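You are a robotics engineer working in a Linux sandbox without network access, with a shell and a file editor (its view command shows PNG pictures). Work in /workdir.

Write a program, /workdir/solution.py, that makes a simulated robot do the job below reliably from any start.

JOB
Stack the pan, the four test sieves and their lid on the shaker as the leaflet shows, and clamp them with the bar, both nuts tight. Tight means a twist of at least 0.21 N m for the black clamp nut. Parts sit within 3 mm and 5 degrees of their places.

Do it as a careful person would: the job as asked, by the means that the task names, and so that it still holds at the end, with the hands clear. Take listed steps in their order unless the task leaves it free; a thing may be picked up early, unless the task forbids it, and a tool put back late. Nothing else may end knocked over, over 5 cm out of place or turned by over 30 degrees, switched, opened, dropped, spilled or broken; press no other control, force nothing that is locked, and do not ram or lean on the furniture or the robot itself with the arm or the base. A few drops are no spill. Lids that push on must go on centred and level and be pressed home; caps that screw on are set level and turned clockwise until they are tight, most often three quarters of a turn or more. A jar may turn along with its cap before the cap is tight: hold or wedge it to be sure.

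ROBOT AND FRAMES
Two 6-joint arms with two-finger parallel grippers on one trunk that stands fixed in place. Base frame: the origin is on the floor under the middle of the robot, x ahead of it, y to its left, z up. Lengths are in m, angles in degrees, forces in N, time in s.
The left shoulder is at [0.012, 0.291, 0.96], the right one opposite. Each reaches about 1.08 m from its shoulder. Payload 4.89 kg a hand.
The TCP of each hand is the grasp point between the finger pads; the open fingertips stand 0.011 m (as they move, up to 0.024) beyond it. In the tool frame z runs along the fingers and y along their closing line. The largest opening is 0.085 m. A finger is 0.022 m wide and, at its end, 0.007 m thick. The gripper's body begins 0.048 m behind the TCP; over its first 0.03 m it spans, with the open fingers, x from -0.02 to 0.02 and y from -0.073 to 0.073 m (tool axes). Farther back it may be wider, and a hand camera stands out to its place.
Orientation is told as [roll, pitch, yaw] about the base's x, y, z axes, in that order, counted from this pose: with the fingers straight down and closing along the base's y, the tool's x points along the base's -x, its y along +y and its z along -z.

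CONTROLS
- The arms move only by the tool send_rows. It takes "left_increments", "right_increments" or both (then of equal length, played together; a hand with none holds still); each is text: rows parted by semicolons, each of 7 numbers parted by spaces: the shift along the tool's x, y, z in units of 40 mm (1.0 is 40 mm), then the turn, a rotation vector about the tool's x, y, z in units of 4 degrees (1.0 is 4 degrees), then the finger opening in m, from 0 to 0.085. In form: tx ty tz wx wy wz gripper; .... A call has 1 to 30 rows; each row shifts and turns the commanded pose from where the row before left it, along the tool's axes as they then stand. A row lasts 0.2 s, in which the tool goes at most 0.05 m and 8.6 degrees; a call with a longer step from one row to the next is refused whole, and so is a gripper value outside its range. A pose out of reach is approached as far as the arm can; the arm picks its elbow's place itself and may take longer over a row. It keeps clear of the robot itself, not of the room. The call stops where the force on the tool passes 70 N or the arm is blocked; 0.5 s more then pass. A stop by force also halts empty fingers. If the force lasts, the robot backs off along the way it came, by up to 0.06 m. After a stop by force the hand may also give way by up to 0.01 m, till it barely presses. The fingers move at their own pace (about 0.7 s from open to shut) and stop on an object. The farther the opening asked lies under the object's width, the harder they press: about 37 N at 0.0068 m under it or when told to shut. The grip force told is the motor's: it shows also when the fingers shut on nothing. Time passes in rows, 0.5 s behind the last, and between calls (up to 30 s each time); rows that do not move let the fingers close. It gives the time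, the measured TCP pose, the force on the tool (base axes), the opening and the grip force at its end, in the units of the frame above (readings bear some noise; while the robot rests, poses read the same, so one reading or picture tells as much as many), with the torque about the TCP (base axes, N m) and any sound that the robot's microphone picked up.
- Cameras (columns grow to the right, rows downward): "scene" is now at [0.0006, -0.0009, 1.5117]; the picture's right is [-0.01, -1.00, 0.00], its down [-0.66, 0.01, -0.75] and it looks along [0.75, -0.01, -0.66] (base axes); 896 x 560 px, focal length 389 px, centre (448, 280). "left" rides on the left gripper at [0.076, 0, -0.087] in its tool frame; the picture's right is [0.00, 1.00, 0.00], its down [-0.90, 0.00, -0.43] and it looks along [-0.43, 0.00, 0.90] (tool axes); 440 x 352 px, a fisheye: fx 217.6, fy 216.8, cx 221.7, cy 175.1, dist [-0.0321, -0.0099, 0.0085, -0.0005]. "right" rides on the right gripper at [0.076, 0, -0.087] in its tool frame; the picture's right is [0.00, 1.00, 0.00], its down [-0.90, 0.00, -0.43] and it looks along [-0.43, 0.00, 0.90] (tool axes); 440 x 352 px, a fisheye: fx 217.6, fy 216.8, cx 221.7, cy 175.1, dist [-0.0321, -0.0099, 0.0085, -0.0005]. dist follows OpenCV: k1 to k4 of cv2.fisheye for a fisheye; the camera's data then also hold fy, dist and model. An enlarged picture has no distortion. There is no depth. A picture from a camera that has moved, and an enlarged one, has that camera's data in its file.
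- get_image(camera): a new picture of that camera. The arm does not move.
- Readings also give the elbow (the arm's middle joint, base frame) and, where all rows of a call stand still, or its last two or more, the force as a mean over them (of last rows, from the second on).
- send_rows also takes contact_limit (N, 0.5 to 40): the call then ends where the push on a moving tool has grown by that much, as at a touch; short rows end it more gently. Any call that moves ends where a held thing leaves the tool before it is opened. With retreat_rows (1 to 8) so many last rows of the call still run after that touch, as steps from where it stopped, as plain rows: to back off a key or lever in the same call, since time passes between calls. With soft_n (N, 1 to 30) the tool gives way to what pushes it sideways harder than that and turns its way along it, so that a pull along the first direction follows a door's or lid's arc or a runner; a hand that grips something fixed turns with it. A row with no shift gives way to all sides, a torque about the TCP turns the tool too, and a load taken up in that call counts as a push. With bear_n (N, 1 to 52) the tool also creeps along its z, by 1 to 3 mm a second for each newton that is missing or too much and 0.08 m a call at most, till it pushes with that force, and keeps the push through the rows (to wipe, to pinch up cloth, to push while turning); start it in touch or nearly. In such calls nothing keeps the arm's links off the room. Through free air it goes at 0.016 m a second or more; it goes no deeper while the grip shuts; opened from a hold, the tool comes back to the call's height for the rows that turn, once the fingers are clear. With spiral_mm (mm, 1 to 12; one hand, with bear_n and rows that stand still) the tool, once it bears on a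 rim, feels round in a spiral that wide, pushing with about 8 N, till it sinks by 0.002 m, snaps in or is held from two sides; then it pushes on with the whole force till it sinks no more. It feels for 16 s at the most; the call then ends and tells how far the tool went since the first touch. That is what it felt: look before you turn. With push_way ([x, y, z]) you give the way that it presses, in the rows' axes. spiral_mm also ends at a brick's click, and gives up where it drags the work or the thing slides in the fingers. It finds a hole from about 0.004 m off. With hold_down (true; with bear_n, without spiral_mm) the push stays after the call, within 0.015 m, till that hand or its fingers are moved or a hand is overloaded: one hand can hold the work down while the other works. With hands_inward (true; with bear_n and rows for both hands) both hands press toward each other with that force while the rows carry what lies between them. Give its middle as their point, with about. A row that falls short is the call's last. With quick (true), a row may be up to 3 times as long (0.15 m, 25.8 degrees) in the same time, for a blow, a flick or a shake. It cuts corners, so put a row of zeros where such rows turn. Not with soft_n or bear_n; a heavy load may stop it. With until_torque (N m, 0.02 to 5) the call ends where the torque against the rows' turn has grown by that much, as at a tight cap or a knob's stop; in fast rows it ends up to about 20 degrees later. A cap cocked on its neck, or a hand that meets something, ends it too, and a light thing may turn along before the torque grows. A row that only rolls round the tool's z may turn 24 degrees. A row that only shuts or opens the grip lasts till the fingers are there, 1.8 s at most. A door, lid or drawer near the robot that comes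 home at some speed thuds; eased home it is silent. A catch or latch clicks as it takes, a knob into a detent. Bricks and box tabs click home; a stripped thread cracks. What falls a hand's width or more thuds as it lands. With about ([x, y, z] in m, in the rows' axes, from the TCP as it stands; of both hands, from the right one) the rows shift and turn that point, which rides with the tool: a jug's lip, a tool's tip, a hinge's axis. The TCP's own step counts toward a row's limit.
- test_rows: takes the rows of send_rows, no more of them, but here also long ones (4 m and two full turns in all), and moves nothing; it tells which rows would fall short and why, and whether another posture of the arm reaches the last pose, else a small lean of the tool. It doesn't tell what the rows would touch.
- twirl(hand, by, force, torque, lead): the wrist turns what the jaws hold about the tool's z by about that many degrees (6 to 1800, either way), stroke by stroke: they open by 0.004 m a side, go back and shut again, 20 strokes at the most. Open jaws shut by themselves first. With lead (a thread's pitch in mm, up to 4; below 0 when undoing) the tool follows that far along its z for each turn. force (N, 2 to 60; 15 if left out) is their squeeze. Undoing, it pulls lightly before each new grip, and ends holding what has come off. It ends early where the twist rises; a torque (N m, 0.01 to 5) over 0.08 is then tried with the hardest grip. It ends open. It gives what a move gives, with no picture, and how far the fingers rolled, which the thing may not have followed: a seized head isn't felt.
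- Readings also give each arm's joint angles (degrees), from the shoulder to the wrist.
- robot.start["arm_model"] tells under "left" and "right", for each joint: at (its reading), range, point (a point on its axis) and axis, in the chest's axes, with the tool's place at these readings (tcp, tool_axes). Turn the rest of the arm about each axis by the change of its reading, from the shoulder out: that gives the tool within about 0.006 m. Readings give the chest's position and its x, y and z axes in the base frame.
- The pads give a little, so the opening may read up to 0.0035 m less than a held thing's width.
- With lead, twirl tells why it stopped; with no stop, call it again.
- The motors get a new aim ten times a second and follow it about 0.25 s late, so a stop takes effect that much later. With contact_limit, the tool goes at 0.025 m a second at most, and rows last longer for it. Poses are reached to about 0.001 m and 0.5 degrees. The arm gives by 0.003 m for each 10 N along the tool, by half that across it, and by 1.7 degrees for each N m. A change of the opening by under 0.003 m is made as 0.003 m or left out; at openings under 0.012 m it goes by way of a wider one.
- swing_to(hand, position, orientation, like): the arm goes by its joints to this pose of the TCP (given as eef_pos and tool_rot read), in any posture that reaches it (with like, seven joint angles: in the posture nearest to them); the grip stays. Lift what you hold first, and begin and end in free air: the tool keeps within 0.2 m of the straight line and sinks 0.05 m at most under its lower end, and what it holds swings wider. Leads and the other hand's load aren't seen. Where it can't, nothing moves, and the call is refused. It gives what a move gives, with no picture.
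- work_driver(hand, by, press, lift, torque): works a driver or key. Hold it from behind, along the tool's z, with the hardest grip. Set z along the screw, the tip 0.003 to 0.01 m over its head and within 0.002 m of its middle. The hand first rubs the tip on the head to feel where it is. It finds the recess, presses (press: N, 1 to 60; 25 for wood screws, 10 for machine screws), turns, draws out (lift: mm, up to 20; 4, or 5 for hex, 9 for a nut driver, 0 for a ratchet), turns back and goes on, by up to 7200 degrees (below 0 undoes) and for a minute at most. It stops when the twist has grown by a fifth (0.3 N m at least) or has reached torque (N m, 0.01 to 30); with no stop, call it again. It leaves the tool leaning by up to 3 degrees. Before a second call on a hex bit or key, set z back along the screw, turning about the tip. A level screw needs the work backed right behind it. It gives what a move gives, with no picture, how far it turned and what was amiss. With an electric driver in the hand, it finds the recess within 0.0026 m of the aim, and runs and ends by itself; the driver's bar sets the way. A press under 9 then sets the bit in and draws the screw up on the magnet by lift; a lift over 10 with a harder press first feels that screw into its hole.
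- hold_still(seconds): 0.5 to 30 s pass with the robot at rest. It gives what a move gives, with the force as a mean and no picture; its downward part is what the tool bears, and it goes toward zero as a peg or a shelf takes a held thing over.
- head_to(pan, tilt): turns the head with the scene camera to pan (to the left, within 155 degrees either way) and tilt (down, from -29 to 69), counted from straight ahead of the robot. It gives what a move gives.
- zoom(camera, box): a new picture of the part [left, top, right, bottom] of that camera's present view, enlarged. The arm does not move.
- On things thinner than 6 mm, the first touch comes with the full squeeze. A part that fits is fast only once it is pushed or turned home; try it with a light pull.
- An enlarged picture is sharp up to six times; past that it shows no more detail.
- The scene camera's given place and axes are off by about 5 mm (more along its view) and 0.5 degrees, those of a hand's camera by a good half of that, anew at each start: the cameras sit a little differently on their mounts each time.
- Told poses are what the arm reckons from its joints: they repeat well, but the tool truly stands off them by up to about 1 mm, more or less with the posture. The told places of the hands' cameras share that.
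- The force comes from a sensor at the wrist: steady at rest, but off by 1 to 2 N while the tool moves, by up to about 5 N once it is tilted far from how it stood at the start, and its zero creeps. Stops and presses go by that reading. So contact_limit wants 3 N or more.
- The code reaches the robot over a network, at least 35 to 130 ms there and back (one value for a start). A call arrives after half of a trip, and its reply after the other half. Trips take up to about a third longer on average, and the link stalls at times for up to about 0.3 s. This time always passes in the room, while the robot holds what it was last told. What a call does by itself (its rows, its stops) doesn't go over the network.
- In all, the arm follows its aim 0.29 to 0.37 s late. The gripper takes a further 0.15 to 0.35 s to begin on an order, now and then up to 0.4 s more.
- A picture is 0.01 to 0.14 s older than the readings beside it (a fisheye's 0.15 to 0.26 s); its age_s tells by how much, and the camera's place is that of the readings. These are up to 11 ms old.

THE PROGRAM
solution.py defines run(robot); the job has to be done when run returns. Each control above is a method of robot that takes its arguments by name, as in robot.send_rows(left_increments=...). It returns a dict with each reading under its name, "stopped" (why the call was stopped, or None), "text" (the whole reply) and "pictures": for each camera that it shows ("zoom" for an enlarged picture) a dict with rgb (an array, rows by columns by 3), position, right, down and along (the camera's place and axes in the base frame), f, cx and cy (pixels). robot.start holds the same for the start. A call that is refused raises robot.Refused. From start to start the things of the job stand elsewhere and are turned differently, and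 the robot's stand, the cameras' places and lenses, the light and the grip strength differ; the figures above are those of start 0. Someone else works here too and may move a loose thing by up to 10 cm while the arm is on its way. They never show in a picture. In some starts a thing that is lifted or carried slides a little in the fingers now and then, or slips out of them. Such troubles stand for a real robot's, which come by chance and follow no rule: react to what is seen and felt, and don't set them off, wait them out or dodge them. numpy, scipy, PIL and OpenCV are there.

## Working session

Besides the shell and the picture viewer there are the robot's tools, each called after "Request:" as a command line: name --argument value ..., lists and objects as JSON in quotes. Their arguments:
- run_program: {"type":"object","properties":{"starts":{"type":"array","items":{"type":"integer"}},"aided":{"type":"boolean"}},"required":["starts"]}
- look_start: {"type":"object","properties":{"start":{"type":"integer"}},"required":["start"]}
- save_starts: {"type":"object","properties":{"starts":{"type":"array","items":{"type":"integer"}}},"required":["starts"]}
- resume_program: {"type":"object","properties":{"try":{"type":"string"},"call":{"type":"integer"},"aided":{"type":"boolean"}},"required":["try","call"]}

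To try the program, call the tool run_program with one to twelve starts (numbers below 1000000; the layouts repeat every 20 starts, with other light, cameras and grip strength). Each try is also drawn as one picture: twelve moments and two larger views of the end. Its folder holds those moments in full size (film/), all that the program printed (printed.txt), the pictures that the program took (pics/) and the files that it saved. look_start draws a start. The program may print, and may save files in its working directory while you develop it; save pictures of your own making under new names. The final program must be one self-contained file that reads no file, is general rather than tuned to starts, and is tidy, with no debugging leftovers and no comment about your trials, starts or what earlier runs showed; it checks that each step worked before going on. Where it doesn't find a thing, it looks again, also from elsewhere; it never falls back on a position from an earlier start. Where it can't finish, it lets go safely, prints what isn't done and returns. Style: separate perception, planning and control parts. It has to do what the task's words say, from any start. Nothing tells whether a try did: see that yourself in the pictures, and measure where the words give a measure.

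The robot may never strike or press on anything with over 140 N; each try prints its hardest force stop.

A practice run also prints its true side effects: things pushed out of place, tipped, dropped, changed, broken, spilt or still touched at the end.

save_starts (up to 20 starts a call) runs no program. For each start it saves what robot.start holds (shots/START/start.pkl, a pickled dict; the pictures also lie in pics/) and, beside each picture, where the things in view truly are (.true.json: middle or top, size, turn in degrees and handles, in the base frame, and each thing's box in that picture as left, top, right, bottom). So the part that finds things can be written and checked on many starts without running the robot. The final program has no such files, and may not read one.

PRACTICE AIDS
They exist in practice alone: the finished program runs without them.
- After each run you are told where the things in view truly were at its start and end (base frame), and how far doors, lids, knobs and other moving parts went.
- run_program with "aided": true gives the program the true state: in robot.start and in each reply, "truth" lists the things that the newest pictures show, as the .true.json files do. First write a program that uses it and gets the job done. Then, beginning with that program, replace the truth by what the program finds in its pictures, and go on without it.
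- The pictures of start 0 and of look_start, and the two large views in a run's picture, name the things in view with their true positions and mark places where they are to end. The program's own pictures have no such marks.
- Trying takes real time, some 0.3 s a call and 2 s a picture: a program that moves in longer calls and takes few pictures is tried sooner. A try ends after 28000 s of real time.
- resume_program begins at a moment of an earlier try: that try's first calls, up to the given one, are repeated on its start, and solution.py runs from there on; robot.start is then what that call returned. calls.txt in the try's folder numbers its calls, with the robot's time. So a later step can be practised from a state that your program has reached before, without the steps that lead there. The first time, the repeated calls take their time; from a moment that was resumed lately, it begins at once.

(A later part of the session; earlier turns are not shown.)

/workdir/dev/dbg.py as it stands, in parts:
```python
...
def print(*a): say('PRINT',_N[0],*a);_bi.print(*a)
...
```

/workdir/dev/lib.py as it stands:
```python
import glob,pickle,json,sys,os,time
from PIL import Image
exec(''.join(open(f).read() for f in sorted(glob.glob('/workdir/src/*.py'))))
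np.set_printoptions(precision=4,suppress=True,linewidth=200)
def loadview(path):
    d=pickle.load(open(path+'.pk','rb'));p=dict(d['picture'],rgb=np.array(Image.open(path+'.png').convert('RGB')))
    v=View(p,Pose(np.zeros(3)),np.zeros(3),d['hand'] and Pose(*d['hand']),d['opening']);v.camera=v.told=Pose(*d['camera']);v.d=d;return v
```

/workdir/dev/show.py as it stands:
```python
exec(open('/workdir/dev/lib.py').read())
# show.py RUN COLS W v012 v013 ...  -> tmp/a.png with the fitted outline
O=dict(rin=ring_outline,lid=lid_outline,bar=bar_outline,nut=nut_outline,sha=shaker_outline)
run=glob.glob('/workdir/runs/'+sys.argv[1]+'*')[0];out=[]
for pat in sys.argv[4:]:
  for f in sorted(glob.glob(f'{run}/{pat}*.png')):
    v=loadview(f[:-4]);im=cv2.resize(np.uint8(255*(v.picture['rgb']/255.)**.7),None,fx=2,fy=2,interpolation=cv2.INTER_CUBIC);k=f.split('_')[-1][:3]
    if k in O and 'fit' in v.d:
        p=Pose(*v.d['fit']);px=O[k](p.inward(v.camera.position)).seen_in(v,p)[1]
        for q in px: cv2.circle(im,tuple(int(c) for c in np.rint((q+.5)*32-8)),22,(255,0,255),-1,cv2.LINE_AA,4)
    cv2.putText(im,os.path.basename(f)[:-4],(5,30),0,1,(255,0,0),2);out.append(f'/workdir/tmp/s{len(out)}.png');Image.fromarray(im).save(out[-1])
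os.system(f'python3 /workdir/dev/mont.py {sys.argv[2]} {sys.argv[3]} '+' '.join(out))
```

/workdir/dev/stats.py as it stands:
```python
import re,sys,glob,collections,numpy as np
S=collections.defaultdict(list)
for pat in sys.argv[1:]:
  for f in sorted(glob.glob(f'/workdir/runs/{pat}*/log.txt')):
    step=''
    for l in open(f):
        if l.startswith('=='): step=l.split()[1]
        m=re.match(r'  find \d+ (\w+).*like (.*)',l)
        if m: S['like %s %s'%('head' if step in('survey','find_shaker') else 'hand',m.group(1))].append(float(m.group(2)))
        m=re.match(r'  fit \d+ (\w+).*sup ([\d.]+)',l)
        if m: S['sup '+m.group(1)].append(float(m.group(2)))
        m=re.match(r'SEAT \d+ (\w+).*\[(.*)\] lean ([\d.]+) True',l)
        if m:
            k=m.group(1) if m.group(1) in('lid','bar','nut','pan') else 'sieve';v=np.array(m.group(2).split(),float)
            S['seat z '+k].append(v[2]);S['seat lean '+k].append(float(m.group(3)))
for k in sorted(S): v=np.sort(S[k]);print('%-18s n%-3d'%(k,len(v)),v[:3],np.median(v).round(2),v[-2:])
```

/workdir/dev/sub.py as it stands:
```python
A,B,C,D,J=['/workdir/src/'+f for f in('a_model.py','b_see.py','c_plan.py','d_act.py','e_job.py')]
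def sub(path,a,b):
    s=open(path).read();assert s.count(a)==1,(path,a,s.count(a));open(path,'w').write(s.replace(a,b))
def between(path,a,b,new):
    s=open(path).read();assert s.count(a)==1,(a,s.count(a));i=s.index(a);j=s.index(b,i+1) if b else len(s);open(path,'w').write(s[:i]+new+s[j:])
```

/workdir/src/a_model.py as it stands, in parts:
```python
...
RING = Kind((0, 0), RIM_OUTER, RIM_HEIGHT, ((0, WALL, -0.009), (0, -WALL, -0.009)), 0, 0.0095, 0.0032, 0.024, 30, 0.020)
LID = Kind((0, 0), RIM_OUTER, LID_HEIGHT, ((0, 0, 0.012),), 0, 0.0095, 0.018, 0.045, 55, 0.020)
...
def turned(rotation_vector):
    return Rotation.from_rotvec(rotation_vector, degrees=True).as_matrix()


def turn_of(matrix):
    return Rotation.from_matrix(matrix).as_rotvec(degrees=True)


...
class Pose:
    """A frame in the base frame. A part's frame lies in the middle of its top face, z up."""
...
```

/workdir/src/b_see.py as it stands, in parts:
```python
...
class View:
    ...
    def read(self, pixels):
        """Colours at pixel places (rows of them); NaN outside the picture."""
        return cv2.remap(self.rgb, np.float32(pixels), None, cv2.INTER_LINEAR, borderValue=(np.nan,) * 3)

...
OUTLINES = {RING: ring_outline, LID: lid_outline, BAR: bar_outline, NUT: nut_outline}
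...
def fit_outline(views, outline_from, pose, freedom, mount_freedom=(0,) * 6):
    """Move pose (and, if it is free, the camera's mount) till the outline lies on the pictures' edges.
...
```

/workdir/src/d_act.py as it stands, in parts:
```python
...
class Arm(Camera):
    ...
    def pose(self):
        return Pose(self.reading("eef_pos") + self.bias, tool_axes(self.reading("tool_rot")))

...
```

```bash
cd /workdir && grep -E "^ #(33[89]|34.|35.|36[01]) " runs/016_start23/log.txt | cut -c1-150 | sed 's/send //'; grep -E "^ #(50[6-9]|51.|52.) " runs/016_start23/log.txt | cut -c1-150 | sed 's/send //'; grep -hE "^ #.* w 0.03[12]" runs/016_start2?/log.txt | awk '{print int($(NF))}' | sort -n | uniq -c | tr '\n' ';'; grep -hiE "crack|thud|click|heard|sound" runs/016*/log.txt | head -3
```

```text
 #338 743.1 r n5  [0.8699, -0.0252, 0.9995] [0.0, -20.1, 22.7] F [0.6, 0.0, 0.5] T [-0.06, 0.11, -0.03] w 0.0423 0.1 
 #339 745.4 r n8 {'contact_limit': 8} [0.8701, -0.0257, 0.969] [0.0, -20.1, 22.7] F [0.2, 0.3, 0.9] T [-0.09, 0.06, -0.01] w 0.0423 0.1 
 #340 747.9 r n9  [0.8754, -0.0293, 0.9692] [0.1, -20.1, 82.7] F [0.8, -0.6, 0.6] T [0.03, 0.12, 0.05] w 0.0423 0.1 
 #341 749.4 r n1  [0.8747, -0.0291, 0.9693] [0.2, -20.1, 82.7] F [0.5, -0.1, 0.5] T [-0.01, 0.12, 0.07] w 0.0316 17.9 
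 #342 753.5 r n16  [0.8712, -0.0213, 0.9692] [0.0, -20.1, -37.8] F [-1.2, -4.8, 0.9] T [0.15, 0.0, 0.03] w 0.0316 18.0 
 #343 755.3 r n1  [0.8712, -0.0213, 0.9692] [0.1, -20.1, -37.9] F [0.3, -0.8, 0.8] T [0.09, 0.04, 0.01] w 0.042 0.0 
 #344 759.2 r n16  [0.8749, -0.0296, 0.9695] [-0.2, -20.0, 82.6] F [0.6, -0.4, 0.4] T [0.03, 0.09, 0.02] w 0.042 0.0 
 #345 760.7 r n1  [0.8746, -0.0295, 0.9696] [0.3, -19.9, 82.5] F [-3.9, -0.8, 0.3] T [0.01, 0.05, 0.04] w 0.0316 18.0 
 #346 764.6 r n16  [0.871, -0.0209, 0.9691] [-0.2, -20.1, -37.4] F [2.1, -3.2, 1.0] T [-0.03, 0.22, 0.05] w 0.0316 17.8 
 #347 765.9 r n1  [0.8709, -0.0198, 0.9693] [-0.2, -20.1, -37.4] F [0.2, -0.8, 0.7] T [0.09, 0.02, 0.01] w 0.042 0.1 
 #348 769.8 r n16  [0.8758, -0.0303, 0.9689] [0.2, -20.2, 82.6] F [0.8, -0.3, 0.6] T [-0.01, 0.12, 0.05] w 0.042 0.1 
 #349 771.3 r n1  [0.8747, -0.0297, 0.9693] [0.4, -20.2, 82.7] F [-4.9, -1.1, 1.0] T [0.0, 0.37, 0.08] w 0.0316 18.1 
 #350 775.5 r n16  [0.8712, -0.0211, 0.9687] [-0.3, -20.1, -36.9] F [-0.1, -5.5, 2.1] T [-0.16, 0.26, 0.26] w 0.0316 17.3 
 #351 777.0 r n1  [0.8711, -0.0212, 0.9687] [-0.3, -20.1, -36.9] F [0.4, -1.1, 0.9] T [0.12, 0.08, 0.04] w 0.0417 0.2 
 #352 780.9 r n16  [0.876, -0.0293, 0.9681] [0.0, -19.9, 82.6] F [1.0, -0.3, 0.7] T [0.0, 0.16, 0.04] w 0.0417 0.1 
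 #353 782.4 r n1  [0.8748, -0.0292, 0.9683] [0.4, -19.7, 82.7] F [-7.2, -2.4, 0.5] T [0.0, 0.14, 0.13] w 0.0316 17.6 
 #354 786.4 r n16  [0.8718, -0.0216, 0.969] [-0.2, -20.4, -37.2] F [2.2, -4.5, 1.0] T [-0.12, 0.11, 0.3] w 0.0313 17.7 
 #355 788.1 r n1  [0.8718, -0.0217, 0.969] [-0.2, -20.4, -37.2] F [0.2, -0.5, 0.9] T [0.05, 0.04, 0.02] w 0.0417 0.0 
 #356 789.6 r n4  [0.8697, -0.0213, 0.9689] [-0.1, -20.2, -15.0] F [-0.1, -0.2, 0.8] T [0.0, 0.03, 0.01] w 0.0417 0.1 
 #357 791.5 r n1  [0.8692, -0.0227, 0.969] [-0.4, -19.9, -15.1] F [-4.5, -5.9, 1.6] T [-0.14, 0.09, 0.03] w 0.032 23.6 
 #358 794.5 r n11  [0.873, -0.0282, 0.9679] [0.1, -19.9, 59.6] F [-0.1, -0.7, 0.7] T [0.07, 0.19, -0.25] w 0.0308 22.9 
 #359 795.9 r n1  [0.873, -0.0282, 0.9679] [0.2, -19.9, 60.2] F [0.6, -0.5, 0.3] T [0.04, 0.09, 0.01] w 0.0423 0.1 
 #360 797.8 r n6  [0.8711, -0.0259, 0.9676] [0.4, -20.0, 22.5] F [-0.1, -0.9, 0.4] T [0.09, 0.03, 0.05] w 0.0423 0.1 
 #361 799.5 r n5  [0.8702, -0.026, 0.9982] [0.4, -20.0, 22.5] F [0.3, -0.9, 0.4] T [0.09, 0.06, 0.04] w 0.0423 0.0 
 #506 1054.3 r n24  [0.8705, -0.0262, 0.9984] [0.2, -19.9, 22.4] F [0.2, -0.7, 0.9] T [0.06, 0.07, 0.02] w 0.0423 0.1 
 #507 1056.7 r n8 {'contact_limit': 8} [0.8704, -0.0262, 0.9686] [0.2, -19.9, 22.4] F [0.1, -0.3, 0.8] T [0.02, 0.04, 0.02] w 0.0423 0.0 
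 #508 1059.2 r n9  [0.8748, -0.0302, 0.9689] [0.3, -19.9, 82.3] F [0.2, -0.5, 0.1] T [0.04, 0.02, 0.0] w 0.0423 0.0 
 #509 1060.5 r n1  [0.8746, -0.0301, 0.969] [0.3, -19.9, 82.3] F [0.6, 0.0, 0.1] T [0.12, 0.03, -0.01] w 0.0316 22.3 
 #510 1062.0 r n4  [0.8738, -0.03, 0.9685] [0.2, -20.1, 75.3] F [-3.6, -1.8, 2.8] T [0.04, 0.04, 0.27] w 0.032 22.5 
 #511 1063.5 r n4  [0.8731, -0.0294, 0.9685] [0.3, -20.1, 67.6] F [1.0, 0.1, 0.7] T [0.06, 0.15, 0.13] w 0.0316 22.7 
 #512 1065.0 r n4  [0.8722, -0.0294, 0.9684] [0.3, -20.1, 60.4] F [1.7, -2.1, 0.5] T [0.19, 0.12, 0.21] w 0.0308 22.1 
 #513 1066.5 r n4  [0.8721, -0.0285, 0.9684] [0.2, -20.2, 53.0] F [0.3, -0.9, 0.5] T [-0.05, -0.06, 0.25] w 0.0316 23.4 
 #514 1068.0 r n4  [0.8715, -0.0281, 0.9682] [0.0, -20.3, 45.5] F [0.5, -1.5, 0.6] T [-0.03, -0.03, 0.22] w 0.032 22.7 
 #515 1069.5 r n4  [0.8708, -0.0278, 0.9679] [0.3, -20.1, 37.7] F [0.8, -1.4, 1.7] T [0.18, 0.16, 0.21] w 0.032 23.1 
 #516 1071.0 r n4  [0.8708, -0.0271, 0.968] [0.4, -20.1, 30.1] F [1.1, -0.7, 1.4] T [0.05, 0.07, 0.16] w 0.0313 22.8 
 #517 1072.5 r n4  [0.8702, -0.0263, 0.968] [0.0, -20.1, 23.2] F [2.4, -2.7, 0.9] T [0.1, 0.08, 0.35] w 0.0313 23.0 
 #518 1074.0 r n4  [0.8696, -0.0258, 0.9679] [-0.3, -20.2, 15.6] F [3.2, -3.3, 1.4] T [0.03, 0.11, 0.27] w 0.032 22.1 
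 #519 1075.5 r n4  [0.87, -0.0249, 0.968] [-0.2, -20.2, 7.8] F [2.9, -2.9, 0.5] T [0.0, 0.03, 0.23] w 0.032 22.1 
 #520 1077.1 r n4  [0.8698, -0.0241, 0.9681] [-0.2, -20.3, -0.1] F [1.7, -3.1, 0.7] T [0.11, 0.07, 0.08] w 0.0313 22.8 
 #521 1078.8 r n4  [0.8698, -0.0236, 0.9681] [-0.1, -20.2, -7.1] F [3.1, -4.3, 1.0] T [-0.03, -0.01, 0.32] w 0.0313 22.9 
 #522 1080.3 r n4  [0.8698, -0.0228, 0.9679] [-0.3, -20.0, -14.6] F [-0.2, -4.1, 1.0] T [-0.04, 0.06, 0.3] w 0.0316 23.2 
 #523 1081.8 r n4  [0.8702, -0.0221, 0.968] [-0.3, -20.1, -22.2] F [0.0, -7.0, 2.1] T [0.15, -0.02, 0.15] w 0.032 23.3 
 #524 1083.3 r n4  [0.87, -0.0213, 0.9677] [-0.3, -20.1, -29.9] F [0.7, -5.6, 0.9] T [-0.04, 0.05, 0.13] w 0.0316 22.6 
 #525 1084.8 r n4  [0.8706, -0.0209, 0.9678] [-0.2, -20.0, -37.1] F [1.8, -6.6, 0.3] T [-0.05, 0.13, 0.25] w 0.0308 23.1 
 #526 1086.5 r n1  [0.8706, -0.0209, 0.9679] [-0.2, -20.1, -37.2] F [0.2, -0.5, 0.3] T [0.04, 0.03, 0.02] w 0.0423 0.1 
 #527 1090.4 r n16  [0.8751, -0.0295, 0.9688] [-0.2, -20.1, 82.5] F [0.4, 0.0, 0.4] T [-0.04, 0.06, 0.03] w 0.0423 0.1 
 #528 1091.7 r n1  [0.8746, -0.0298, 0.9691] [0.0, -20.1, 82.5] F [1.0, -0.3, 0.3] T [-0.02, -0.23, 0.07] w 0.0308 22.6 
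 #529 1093.2 r n4  [0.8738, -0.0292, 0.9687] [-0.3, -19.9, 75.5] F [1.9, -1.2, 3.4] T [0.21, 0.11, 0.34] w 0.0316 22.6 
      2 0;      2 4;     13 5;      1 16;     46 17;     61 18;    248 19;    605 20;    204 21;    213 22;    113 23;    110 33;     46 34;
```

View /workdir/tmp/a.png

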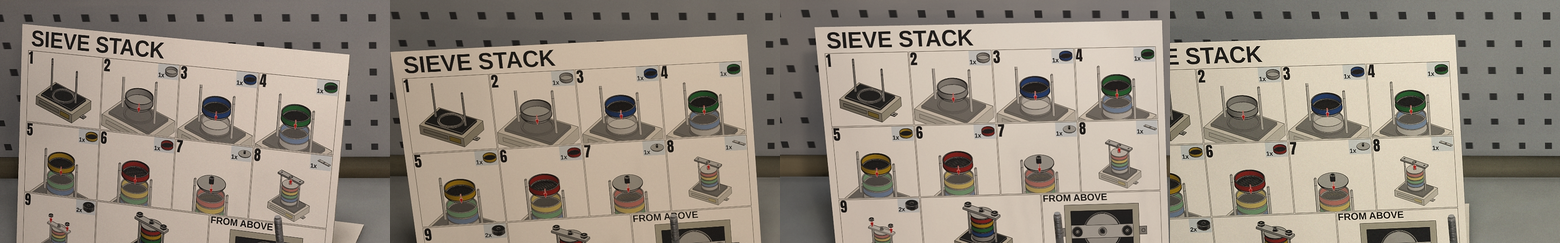

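```bash
cd /workdir
grep -hE "fit [0-9]+ lid|PLAN lid" runs/016_start2?/log.txt | cut -c1-150 | sed 's/at \[[^]]*\]//'; f=$(grep -E "fit [0-9]+ lid" runs/016_start29/log.txt | awk '{printf "v%03d_lid ",$2}'); python3 dev/show.py 016_start29 3 520 $f v144_rod
```

```text
PLAN lid right cost 4.17 tool [  0. -30.  15.] [  0. -30.  15.]
  fit 127 lid  d [ 0.3  0.  -0.2] [0. 0. 0.] lean 0.0 sup 0.62 err [-1.2  1.   0. ] tilt 0
  fit 132 lid  d [ 1.  -1.7 -0.1] [ 0.4 -0.5  0. ] lean 0.6 sup 0.60 err [-1.   1.3 -0.5] tilt 0
  fit 134 lid  d [-0.7  0.   0.1] [-0.5  0.3 -0. ] lean 0.6 sup 0.64 err [-0.8  0.6 -0.3] tilt 1
  fit 137 lid  d [ 0.8 -0.2 -0.1] [ 0.5 -0.4  0. ] lean 0.8 sup 0.71 err [-0.9  0.4 -0.1] tilt 0
  fit 140 lid  d [-0.   0.3 -0.7] [-0.2 -0.1 -0. ] lean 0.7 sup 0.68 err [-0.9  0.7 -0.8] tilt 0
PLAN lid right cost 1.78 tool [  0. -20.  15.] [  0. -20.  15.]
  fit 130 lid  d [ 0.2  0.2 -0.9] [0. 0. 0.] lean 0.0 sup 0.55 err [ 1.2 -0.3 -1.2] tilt 0
  fit 135 lid  d [-1.2  0.3  0.6] [ 0.  -0.4 -0. ] lean 0.3 sup 0.71 err [ 1.  -0.9 -1. ] tilt 0
  fit 137 lid  d [ 0.1 -0.1  0.3] [-0.  0.  0.] lean 0.3 sup 0.76 err [ 0.3 -0.8 -1.3] tilt 1
  fit 140 lid  d [-0.2  0.1  0.2] [ 0.  -0.4  0. ] lean 0.2 sup 0.68 err [ 0.5 -0.7 -0.3] tilt 0
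  fit 143 lid  d [ 1.2  0.3 -1.1] [0.1 0.  0. ] lean 0.2 sup 0.72 err [ 1.6 -0.4 -1.4] tilt 0
PLAN lid right cost 5.28 tool [ -0. -30.  22.] [ -0. -30.  22.]
  fit 127 lid  d [ 1.7  0.7 -1. ] [0. 0. 0.] lean 0.0 sup 0.53 err [ 1.2  1.7 -1.7] tilt 0
  fit 132 lid  d [-1.3  1.6  1. ] [ 0.5 -0.8  0. ] lean 0.9 sup 0.56 err [-0.1  1.5 -0.9] tilt 0
  fit 134 lid  d [ 0.2  0.5 -0.2] [-0.7 -0.3 -0. ] lean 0.9 sup 0.63 err [ 0.3  1.7 -2.8] tilt 1
  fit 137 lid  d [ 0.6 -0.2 -0.2] [0.3 0.2 0. ] lean 0.1 sup 0.63 err [ 0.5  2.3 -1.2] tilt 0
  fit 140 lid  d [ 0.7  0.3 -0.6] [ 0.2 -0.4  0. ] lean 0.5 sup 0.64 err [ 1.2  2.6 -1.9] tilt 0
PLAN lid right cost 8.26 tool [  0. -40.  22.] [  0. -40.  15.]
  fit 127 lid  d [ 0.5  0.1 -0.2] [0. 0. 0.] lean 0.0 sup 0.55 err [-1.5  0.6 -0.5] tilt 0
  fit 132 lid  d [ 0.5 -1.5  0.3] [-0.2 -0.1  0. ] lean 0.3 sup 0.43 err [-2.2  1.3 -0.6] tilt 0
  fit 134 lid  d [1.4 0.4 0.2] [-0.2  0.1 -0. ] lean 0.3 sup 0.54 err [-0.8  1.9 -0.2] tilt 0
  fit 137 lid  d [-0.4  0.2  0.1] [-0.2  0.5 -0. ] lean 0.2 sup 0.52 err [-0.3  1.5 -0.3] tilt 0
  fit 140 lid  d [ 0.4  0.1 -1. ] [ 0.1 -0.2  0. ] lean 0.2 sup 0.61 err [ 0.1  1.6 -1.3] tilt 0
```

View /workdir/tmp/a.png

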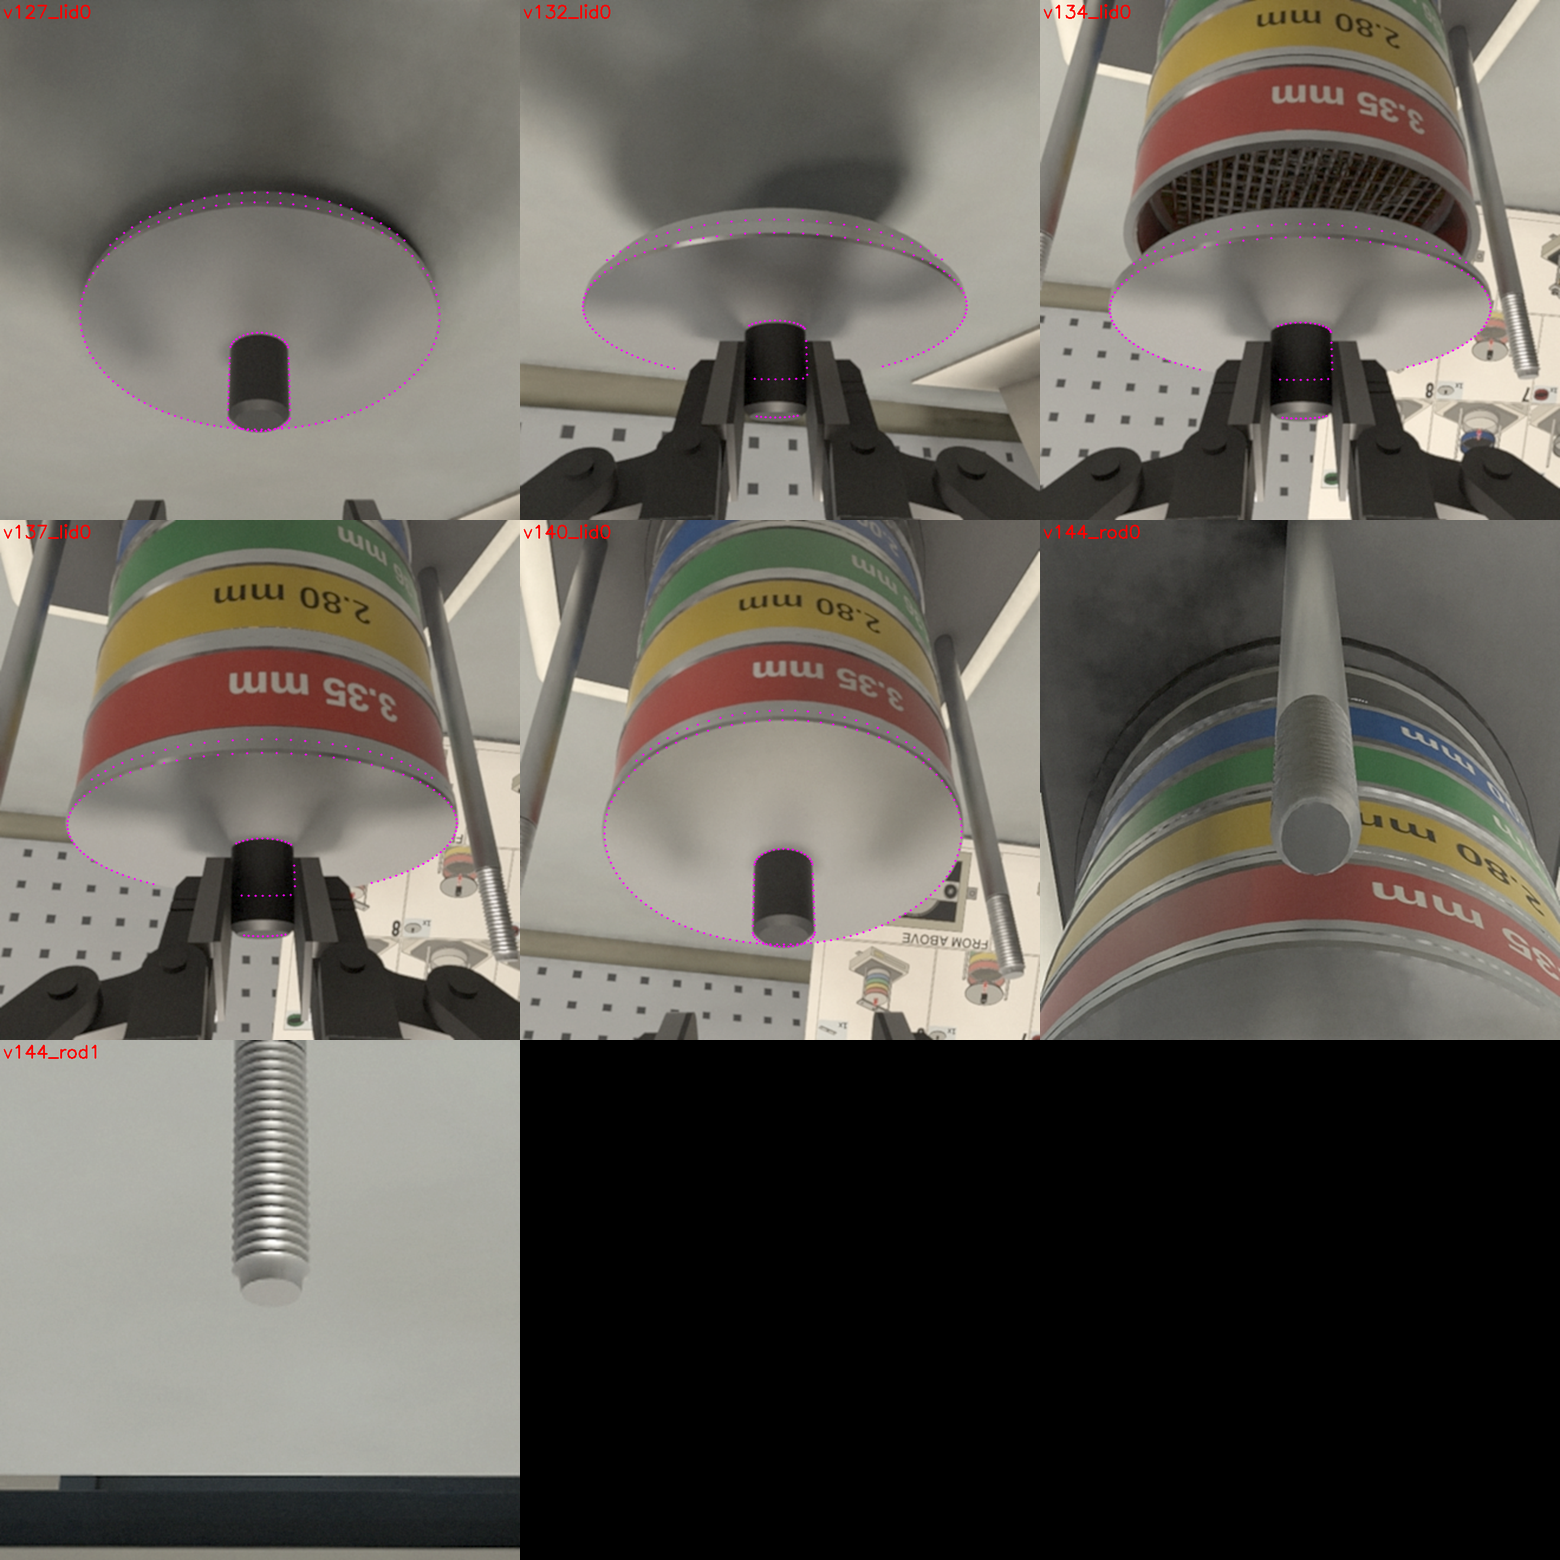

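```bash
cd /workdir && cat > dev/t8.py <<'E'
exec(open('/workdir/dev/lib.py').read())
import collections
from multiprocessing import Pool
K=dict(rin=RING,lid=LID,bar=BAR,nut=NUT)
def one(f):
    v=loadview(f[:-3]);k=f.split('_')[-1][:3]
    if k not in K or list(v.d['freedom'][:4])!=[.002,.002,.002,2] or abs(v.opening-K[k].width)>.003: return []
    rng=np.random.default_rng(hash(f)%1000);true=Pose(*v.d['fit']);out=[]
    for mag in(0,1,2):
        s=np.array([rng.uniform(-4,4)*mag*(k!='rin'),0,rng.uniform(-4,4)*mag])/1000;r=np.array([0,rng.uniform(-9,9)*mag,0])
        wide=[.005,.0015,.005,2,9,0]
        if k=='bar': s=s[[1,0,2]];r=r[[1,0,2]];wide=[.0015,.005,.005,9,2,2]
        p=true@Pose(s,turned(r));t=time.time()
        n=fit_outline([v],OUTLINES[K[k]],p,v.d['freedom']);w=fit_outline([v],OUTLINES[K[k]],p,wide);w2=fit_outline([v],OUTLINES[K[k]],w.pose,v.d['freedom'])
        ok=lambda a:np.linalg.norm(a.pose.position-true.position)<.0008 and np.linalg.norm(turn_of(a.pose.axes@true.axes.T)[:2])<1.5
        b=w2 if w2.support>n.support+.02 else n
        out.append((k,mag,ok(n),ok(w2),ok(b),b.support,time.time()-t))
    return out
fs=sorted(glob.glob('/workdir/runs/%s*/v*0.pk'%sys.argv[1]));fs=[f for i,f in enumerate(fs) if 'rin' not in f or i%3==0]
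R=collections.defaultdict(list)
for o in Pool(os.cpu_count()).map(one,fs):
    for k,mag,*x in o: R[k,mag].append(x)
for k in sorted(R): a=np.array(R[k],float);print(k,len(a),a[:,:3].mean(0).round(2),'bad sup',a[a[:,2]==0,3].round(2),'%.1fs'%a[:,4].mean())
E
nproc; time OMP_NUM_THREADS=1 python3 dev/t8.py 016
```

```text
2
('bar', 0) 12 [1.   0.92 1.  ] bad sup [] 0.2s
('bar', 1) 12 [0.92 0.92 0.92] bad sup [0.65] 0.2s
('bar', 2) 12 [0.25 0.83 0.92] bad sup [0.49] 0.2s
('lid', 0) 12 [0.92 0.92 0.92] bad sup [0.44] 0.2s
('lid', 1) 12 [0.92 0.92 0.92] bad sup [0.45] 0.2s
('lid', 2) 12 [0.25 0.92 0.92] bad sup [0.45] 0.2s
('nut', 0) 24 [1. 1. 1.] bad sup [] 0.2s
('nut', 1) 24 [1. 1. 1.] bad sup [] 0.2s
('nut', 2) 24 [0.25 0.88 0.88] bad sup [0.33 0.28 0.25] 0.2s
('rin', 0) 20 [1. 1. 1.] bad sup [] 0.2s
('rin', 1) 20 [0.9 1.  1. ] bad sup [] 0.2s
('rin', 2) 20 [0.5 1.  1. ] bad sup [] 0.2s
real	0m21.857s
user	0m40.343s
sys	0m0.435s
```

```bash
cd /workdir && wc -l src/*.py dev/*.py && cat src/a_model.py
```

```text
   159 src/a_model.py
   340 src/b_see.py
   264 src/c_plan.py
   205 src/d_act.py
   415 src/e_job.py
    88 dev/ba.py
    86 dev/base.py
    94 dev/dbg.py
     8 dev/e2.py
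    33 dev/e3.py
    28 dev/e4.py
    49 dev/e5.py
    17 dev/e6.py
    15 dev/e7.py
    21 dev/e8.py
    21 dev/e9.py
     7 dev/lib.py
    11 dev/mont.py
    12 dev/show.py
    16 dev/stats.py
     5 dev/sub.py
    11 dev/t1.py
    15 dev/t2.py
    12 dev/t3.py
    20 dev/t4.py
    13 dev/t5.py
     7 dev/t6.py
    10 dev/t7.py
    23 dev/t8.py
  2005 total
"""Stack the pan, the sieves and the lid on the shaker and clamp them with the bar and two nuts."""

import itertools
from contextlib import contextmanager, suppress
from dataclasses import dataclass, field

import cv2
import numpy as np
from scipy import ndimage
from scipy.spatial.transform import Rotation

# ======================================================================================
# The things of the job and the robot (m, degrees, N)
# ======================================================================================

SIEVES = ("blue", "green", "yellow", "red")
STACK = ("pan",) + SIEVES + ("lid",)
NUTS = ("nut left", "nut right")
BENEATH = dict(zip(STACK[1:], STACK))

BENCH_HEIGHT = 0.74

RIM_OUTER, RIM_INNER, RIM_HEIGHT, FOOT_HEIGHT = 0.0525, 0.0499, 0.032, 0.007
SIEVE_BORE, SIEVE_DEPTH = 0.0492, 0.0229
LID_HEIGHT, LID_DISC, KNOB_RADIUS, KNOB_HEIGHT = 0.010, 0.003, 0.009, 0.024
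BAR_HALF, BAR_HEIGHT, BAR_HOLE, BAR_WINDOW = (0.019, 0.092), 0.010, 0.005, 0.012
REST_HALF, REST_HEIGHT = (0.026, 0.070), 0.013
NUT_RADIUS, NUT_BORE, NUT_HEIGHT, HUB_HEIGHT = 0.016, 0.0045, 0.017, 0.005
CHAMFER, THREAD_PITCH, THREAD_RUN = 0.001, 0.00125, 0.0075
TIGHT = 0.21

PLATE_HEIGHT, PLATE_HALF, PLATE_THICKNESS = 0.0525, (0.0616, 0.0916), 0.008
BODY_HALF = (0.078, 0.108)
RING_INNER, RING_OUTER, RING_HEIGHT, RING_FLOOR = 0.050, 0.055, 0.0053, 0.0015
ROD_OFFSET, ROD_RADIUS, ROD_LENGTH = 0.074, 0.004, 0.1645

SIDE = {"left": 1, "right": -1}
ARM_BASE = np.array([0.06, 0.42, 0.96])
UPPER_ARM, FOREARM, WRIST_ASIDE, WRIST_AHEAD, WRIST_TO_TCP = 0.425, 0.392, 0.134, 0.100, 0.242
FINGER_HALF_WIDTH, FULLY_OPEN = 0.011, 0.085
CAMERA_PLACE, CAMERA_AXIS = np.array([0.076, 0.0, -0.087]), np.array([-0.43, 0.0, 0.903])

X, Y, Z = np.eye(3)
FINGERS_DOWN = np.diag([-1.0, 1.0, -1.0])

# The leaflet's steps in their order: where the top face of each part rests, counted from the middle of the plate.
# A nut rests on the start of its thread.
SEATS = {name: (RING_FLOOR + RIM_HEIGHT + level * (RIM_HEIGHT - FOOT_HEIGHT)) * Z for level, name in enumerate(STACK[:-1])}
SEATS["lid"] = SEATS[SIEVES[-1]] + LID_DISC * Z
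SEATS["bar"] = SEATS["lid"] + BAR_HEIGHT * Z
SEATS.update({nut: SEATS["bar"] + (NUT_HEIGHT + THREAD_RUN) * Z + side * ROD_OFFSET * Y for nut, side in zip(NUTS, (1, -1))})
SEARCH_ORDER = ("bar", *SIEVES, "lid", "pan", *NUTS)


@dataclass(frozen=True)
class Kind:
    """How one kind of part is shaped and held."""

    half: tuple  # the plan is this rectangle, widened all round by radius
    radius: float
    height: float
    grip_points: tuple  # where the pads meet it, in its own frame
    grip_yaw: float
    grip_depth: float  # how far the fingertips may go under a grip point
    width: float  # between the pads
    opening: float  # of the fingers on their way to it
    most_tilt: int
    hover: float  # height over its seat from which it is lowered


WALL = (RIM_OUTER + SIEVE_BORE) / 2
RING = Kind((0, 0), RIM_OUTER, RIM_HEIGHT, ((0, WALL, -0.009), (0, -WALL, -0.009)), 0, 0.0095, 0.0032, 0.024, 30, 0.020)
LID = Kind((0, 0), RIM_OUTER, LID_HEIGHT, ((0, 0, 0.012),), 0, 0.0095, 0.018, 0.045, 55, 0.020)
BAR = Kind(BAR_HALF, 0, BAR_HEIGHT, ((0, 0, -0.005),), 90, 0.004, 0.038, 0.060, 30, 0.042)
NUT = Kind((0, 0), NUT_RADIUS, NUT_HEIGHT, ((0, 0, -0.006),), 0, 0.008, 0.032, 0.050, 35, 0.024)


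def kind_of(name):
    return {"lid": LID, "bar": BAR, "nut": NUT}.get(name.split()[0], RING)


class Trouble(Exception):
    """A step did not work."""


def turned(rotation_vector):
    return Rotation.from_rotvec(rotation_vector, degrees=True).as_matrix()


def turn_of(matrix):
    return Rotation.from_matrix(matrix).as_rotvec(degrees=True)


def unit(vectors):
    return vectors / np.maximum(np.linalg.norm(vectors, axis=-1, keepdims=True), 1e-12)


def spokes(count):
    """Level unit vectors all round."""
    angles = np.linspace(0, 2 * np.pi, count, endpoint=False)
    return np.column_stack([np.cos(angles), np.sin(angles), np.zeros(count)])


def wrapped(angle, period=360.0):
    return (angle + period / 2) % period - period / 2


def fingertip(opening):
    """How far the fingertips stand beyond the TCP."""
    return float(np.interp(opening, [0.003, 0.03, 0.05, 0.07, 0.085], [0.0242, 0.0237, 0.021, 0.0163, 0.011]))


@dataclass
class Pose:
    """A frame in the base frame. A part's frame lies in the middle of its top face, z up."""

    position: np.ndarray
    axes: np.ndarray = field(default_factory=lambda: np.eye(3))

    def __matmul__(self, other):
        return Pose(self.outward(other.position), self.axes @ other.axes)

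    def inverse(self):
        return Pose(-self.position @ self.axes, self.axes.T)

    def outward(self, points):
        return np.asarray(points) @ self.axes.T + self.position

    def inward(self, points):
        return (np.asarray(points) - self.position) @ self.axes

    def shifted(self, shift):
        return Pose(self.position + shift, self.axes)

    def turned_about(self, point, rotation_vector):
        matrix = turned(rotation_vector)
        return Pose(point + matrix @ (self.position - point), matrix @ self.axes)

    @property
    def yaw(self):
        return np.degrees(np.arctan2(-self.axes[0, 1], self.axes[1, 1]))

    @property
    def lean(self):
        return np.degrees(np.arccos(np.clip(self.axes[2, 2], -1, 1)))


def tool_axes(angles):
    """The tool's axes for [roll, pitch, yaw], one triple or many."""
    return Rotation.from_euler("xyz", angles, degrees=True).as_matrix() @ FINGERS_DOWN


def tool_angles(axes):
    return Rotation.from_matrix(axes @ FINGERS_DOWN).as_euler("xyz", degrees=True)


def tilted_tool(yaw, tilt):
    """Tool axes with a level closing line and the fingers tilted toward the direction yaw."""
    return tool_axes([0.0, -tilt, yaw])
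```

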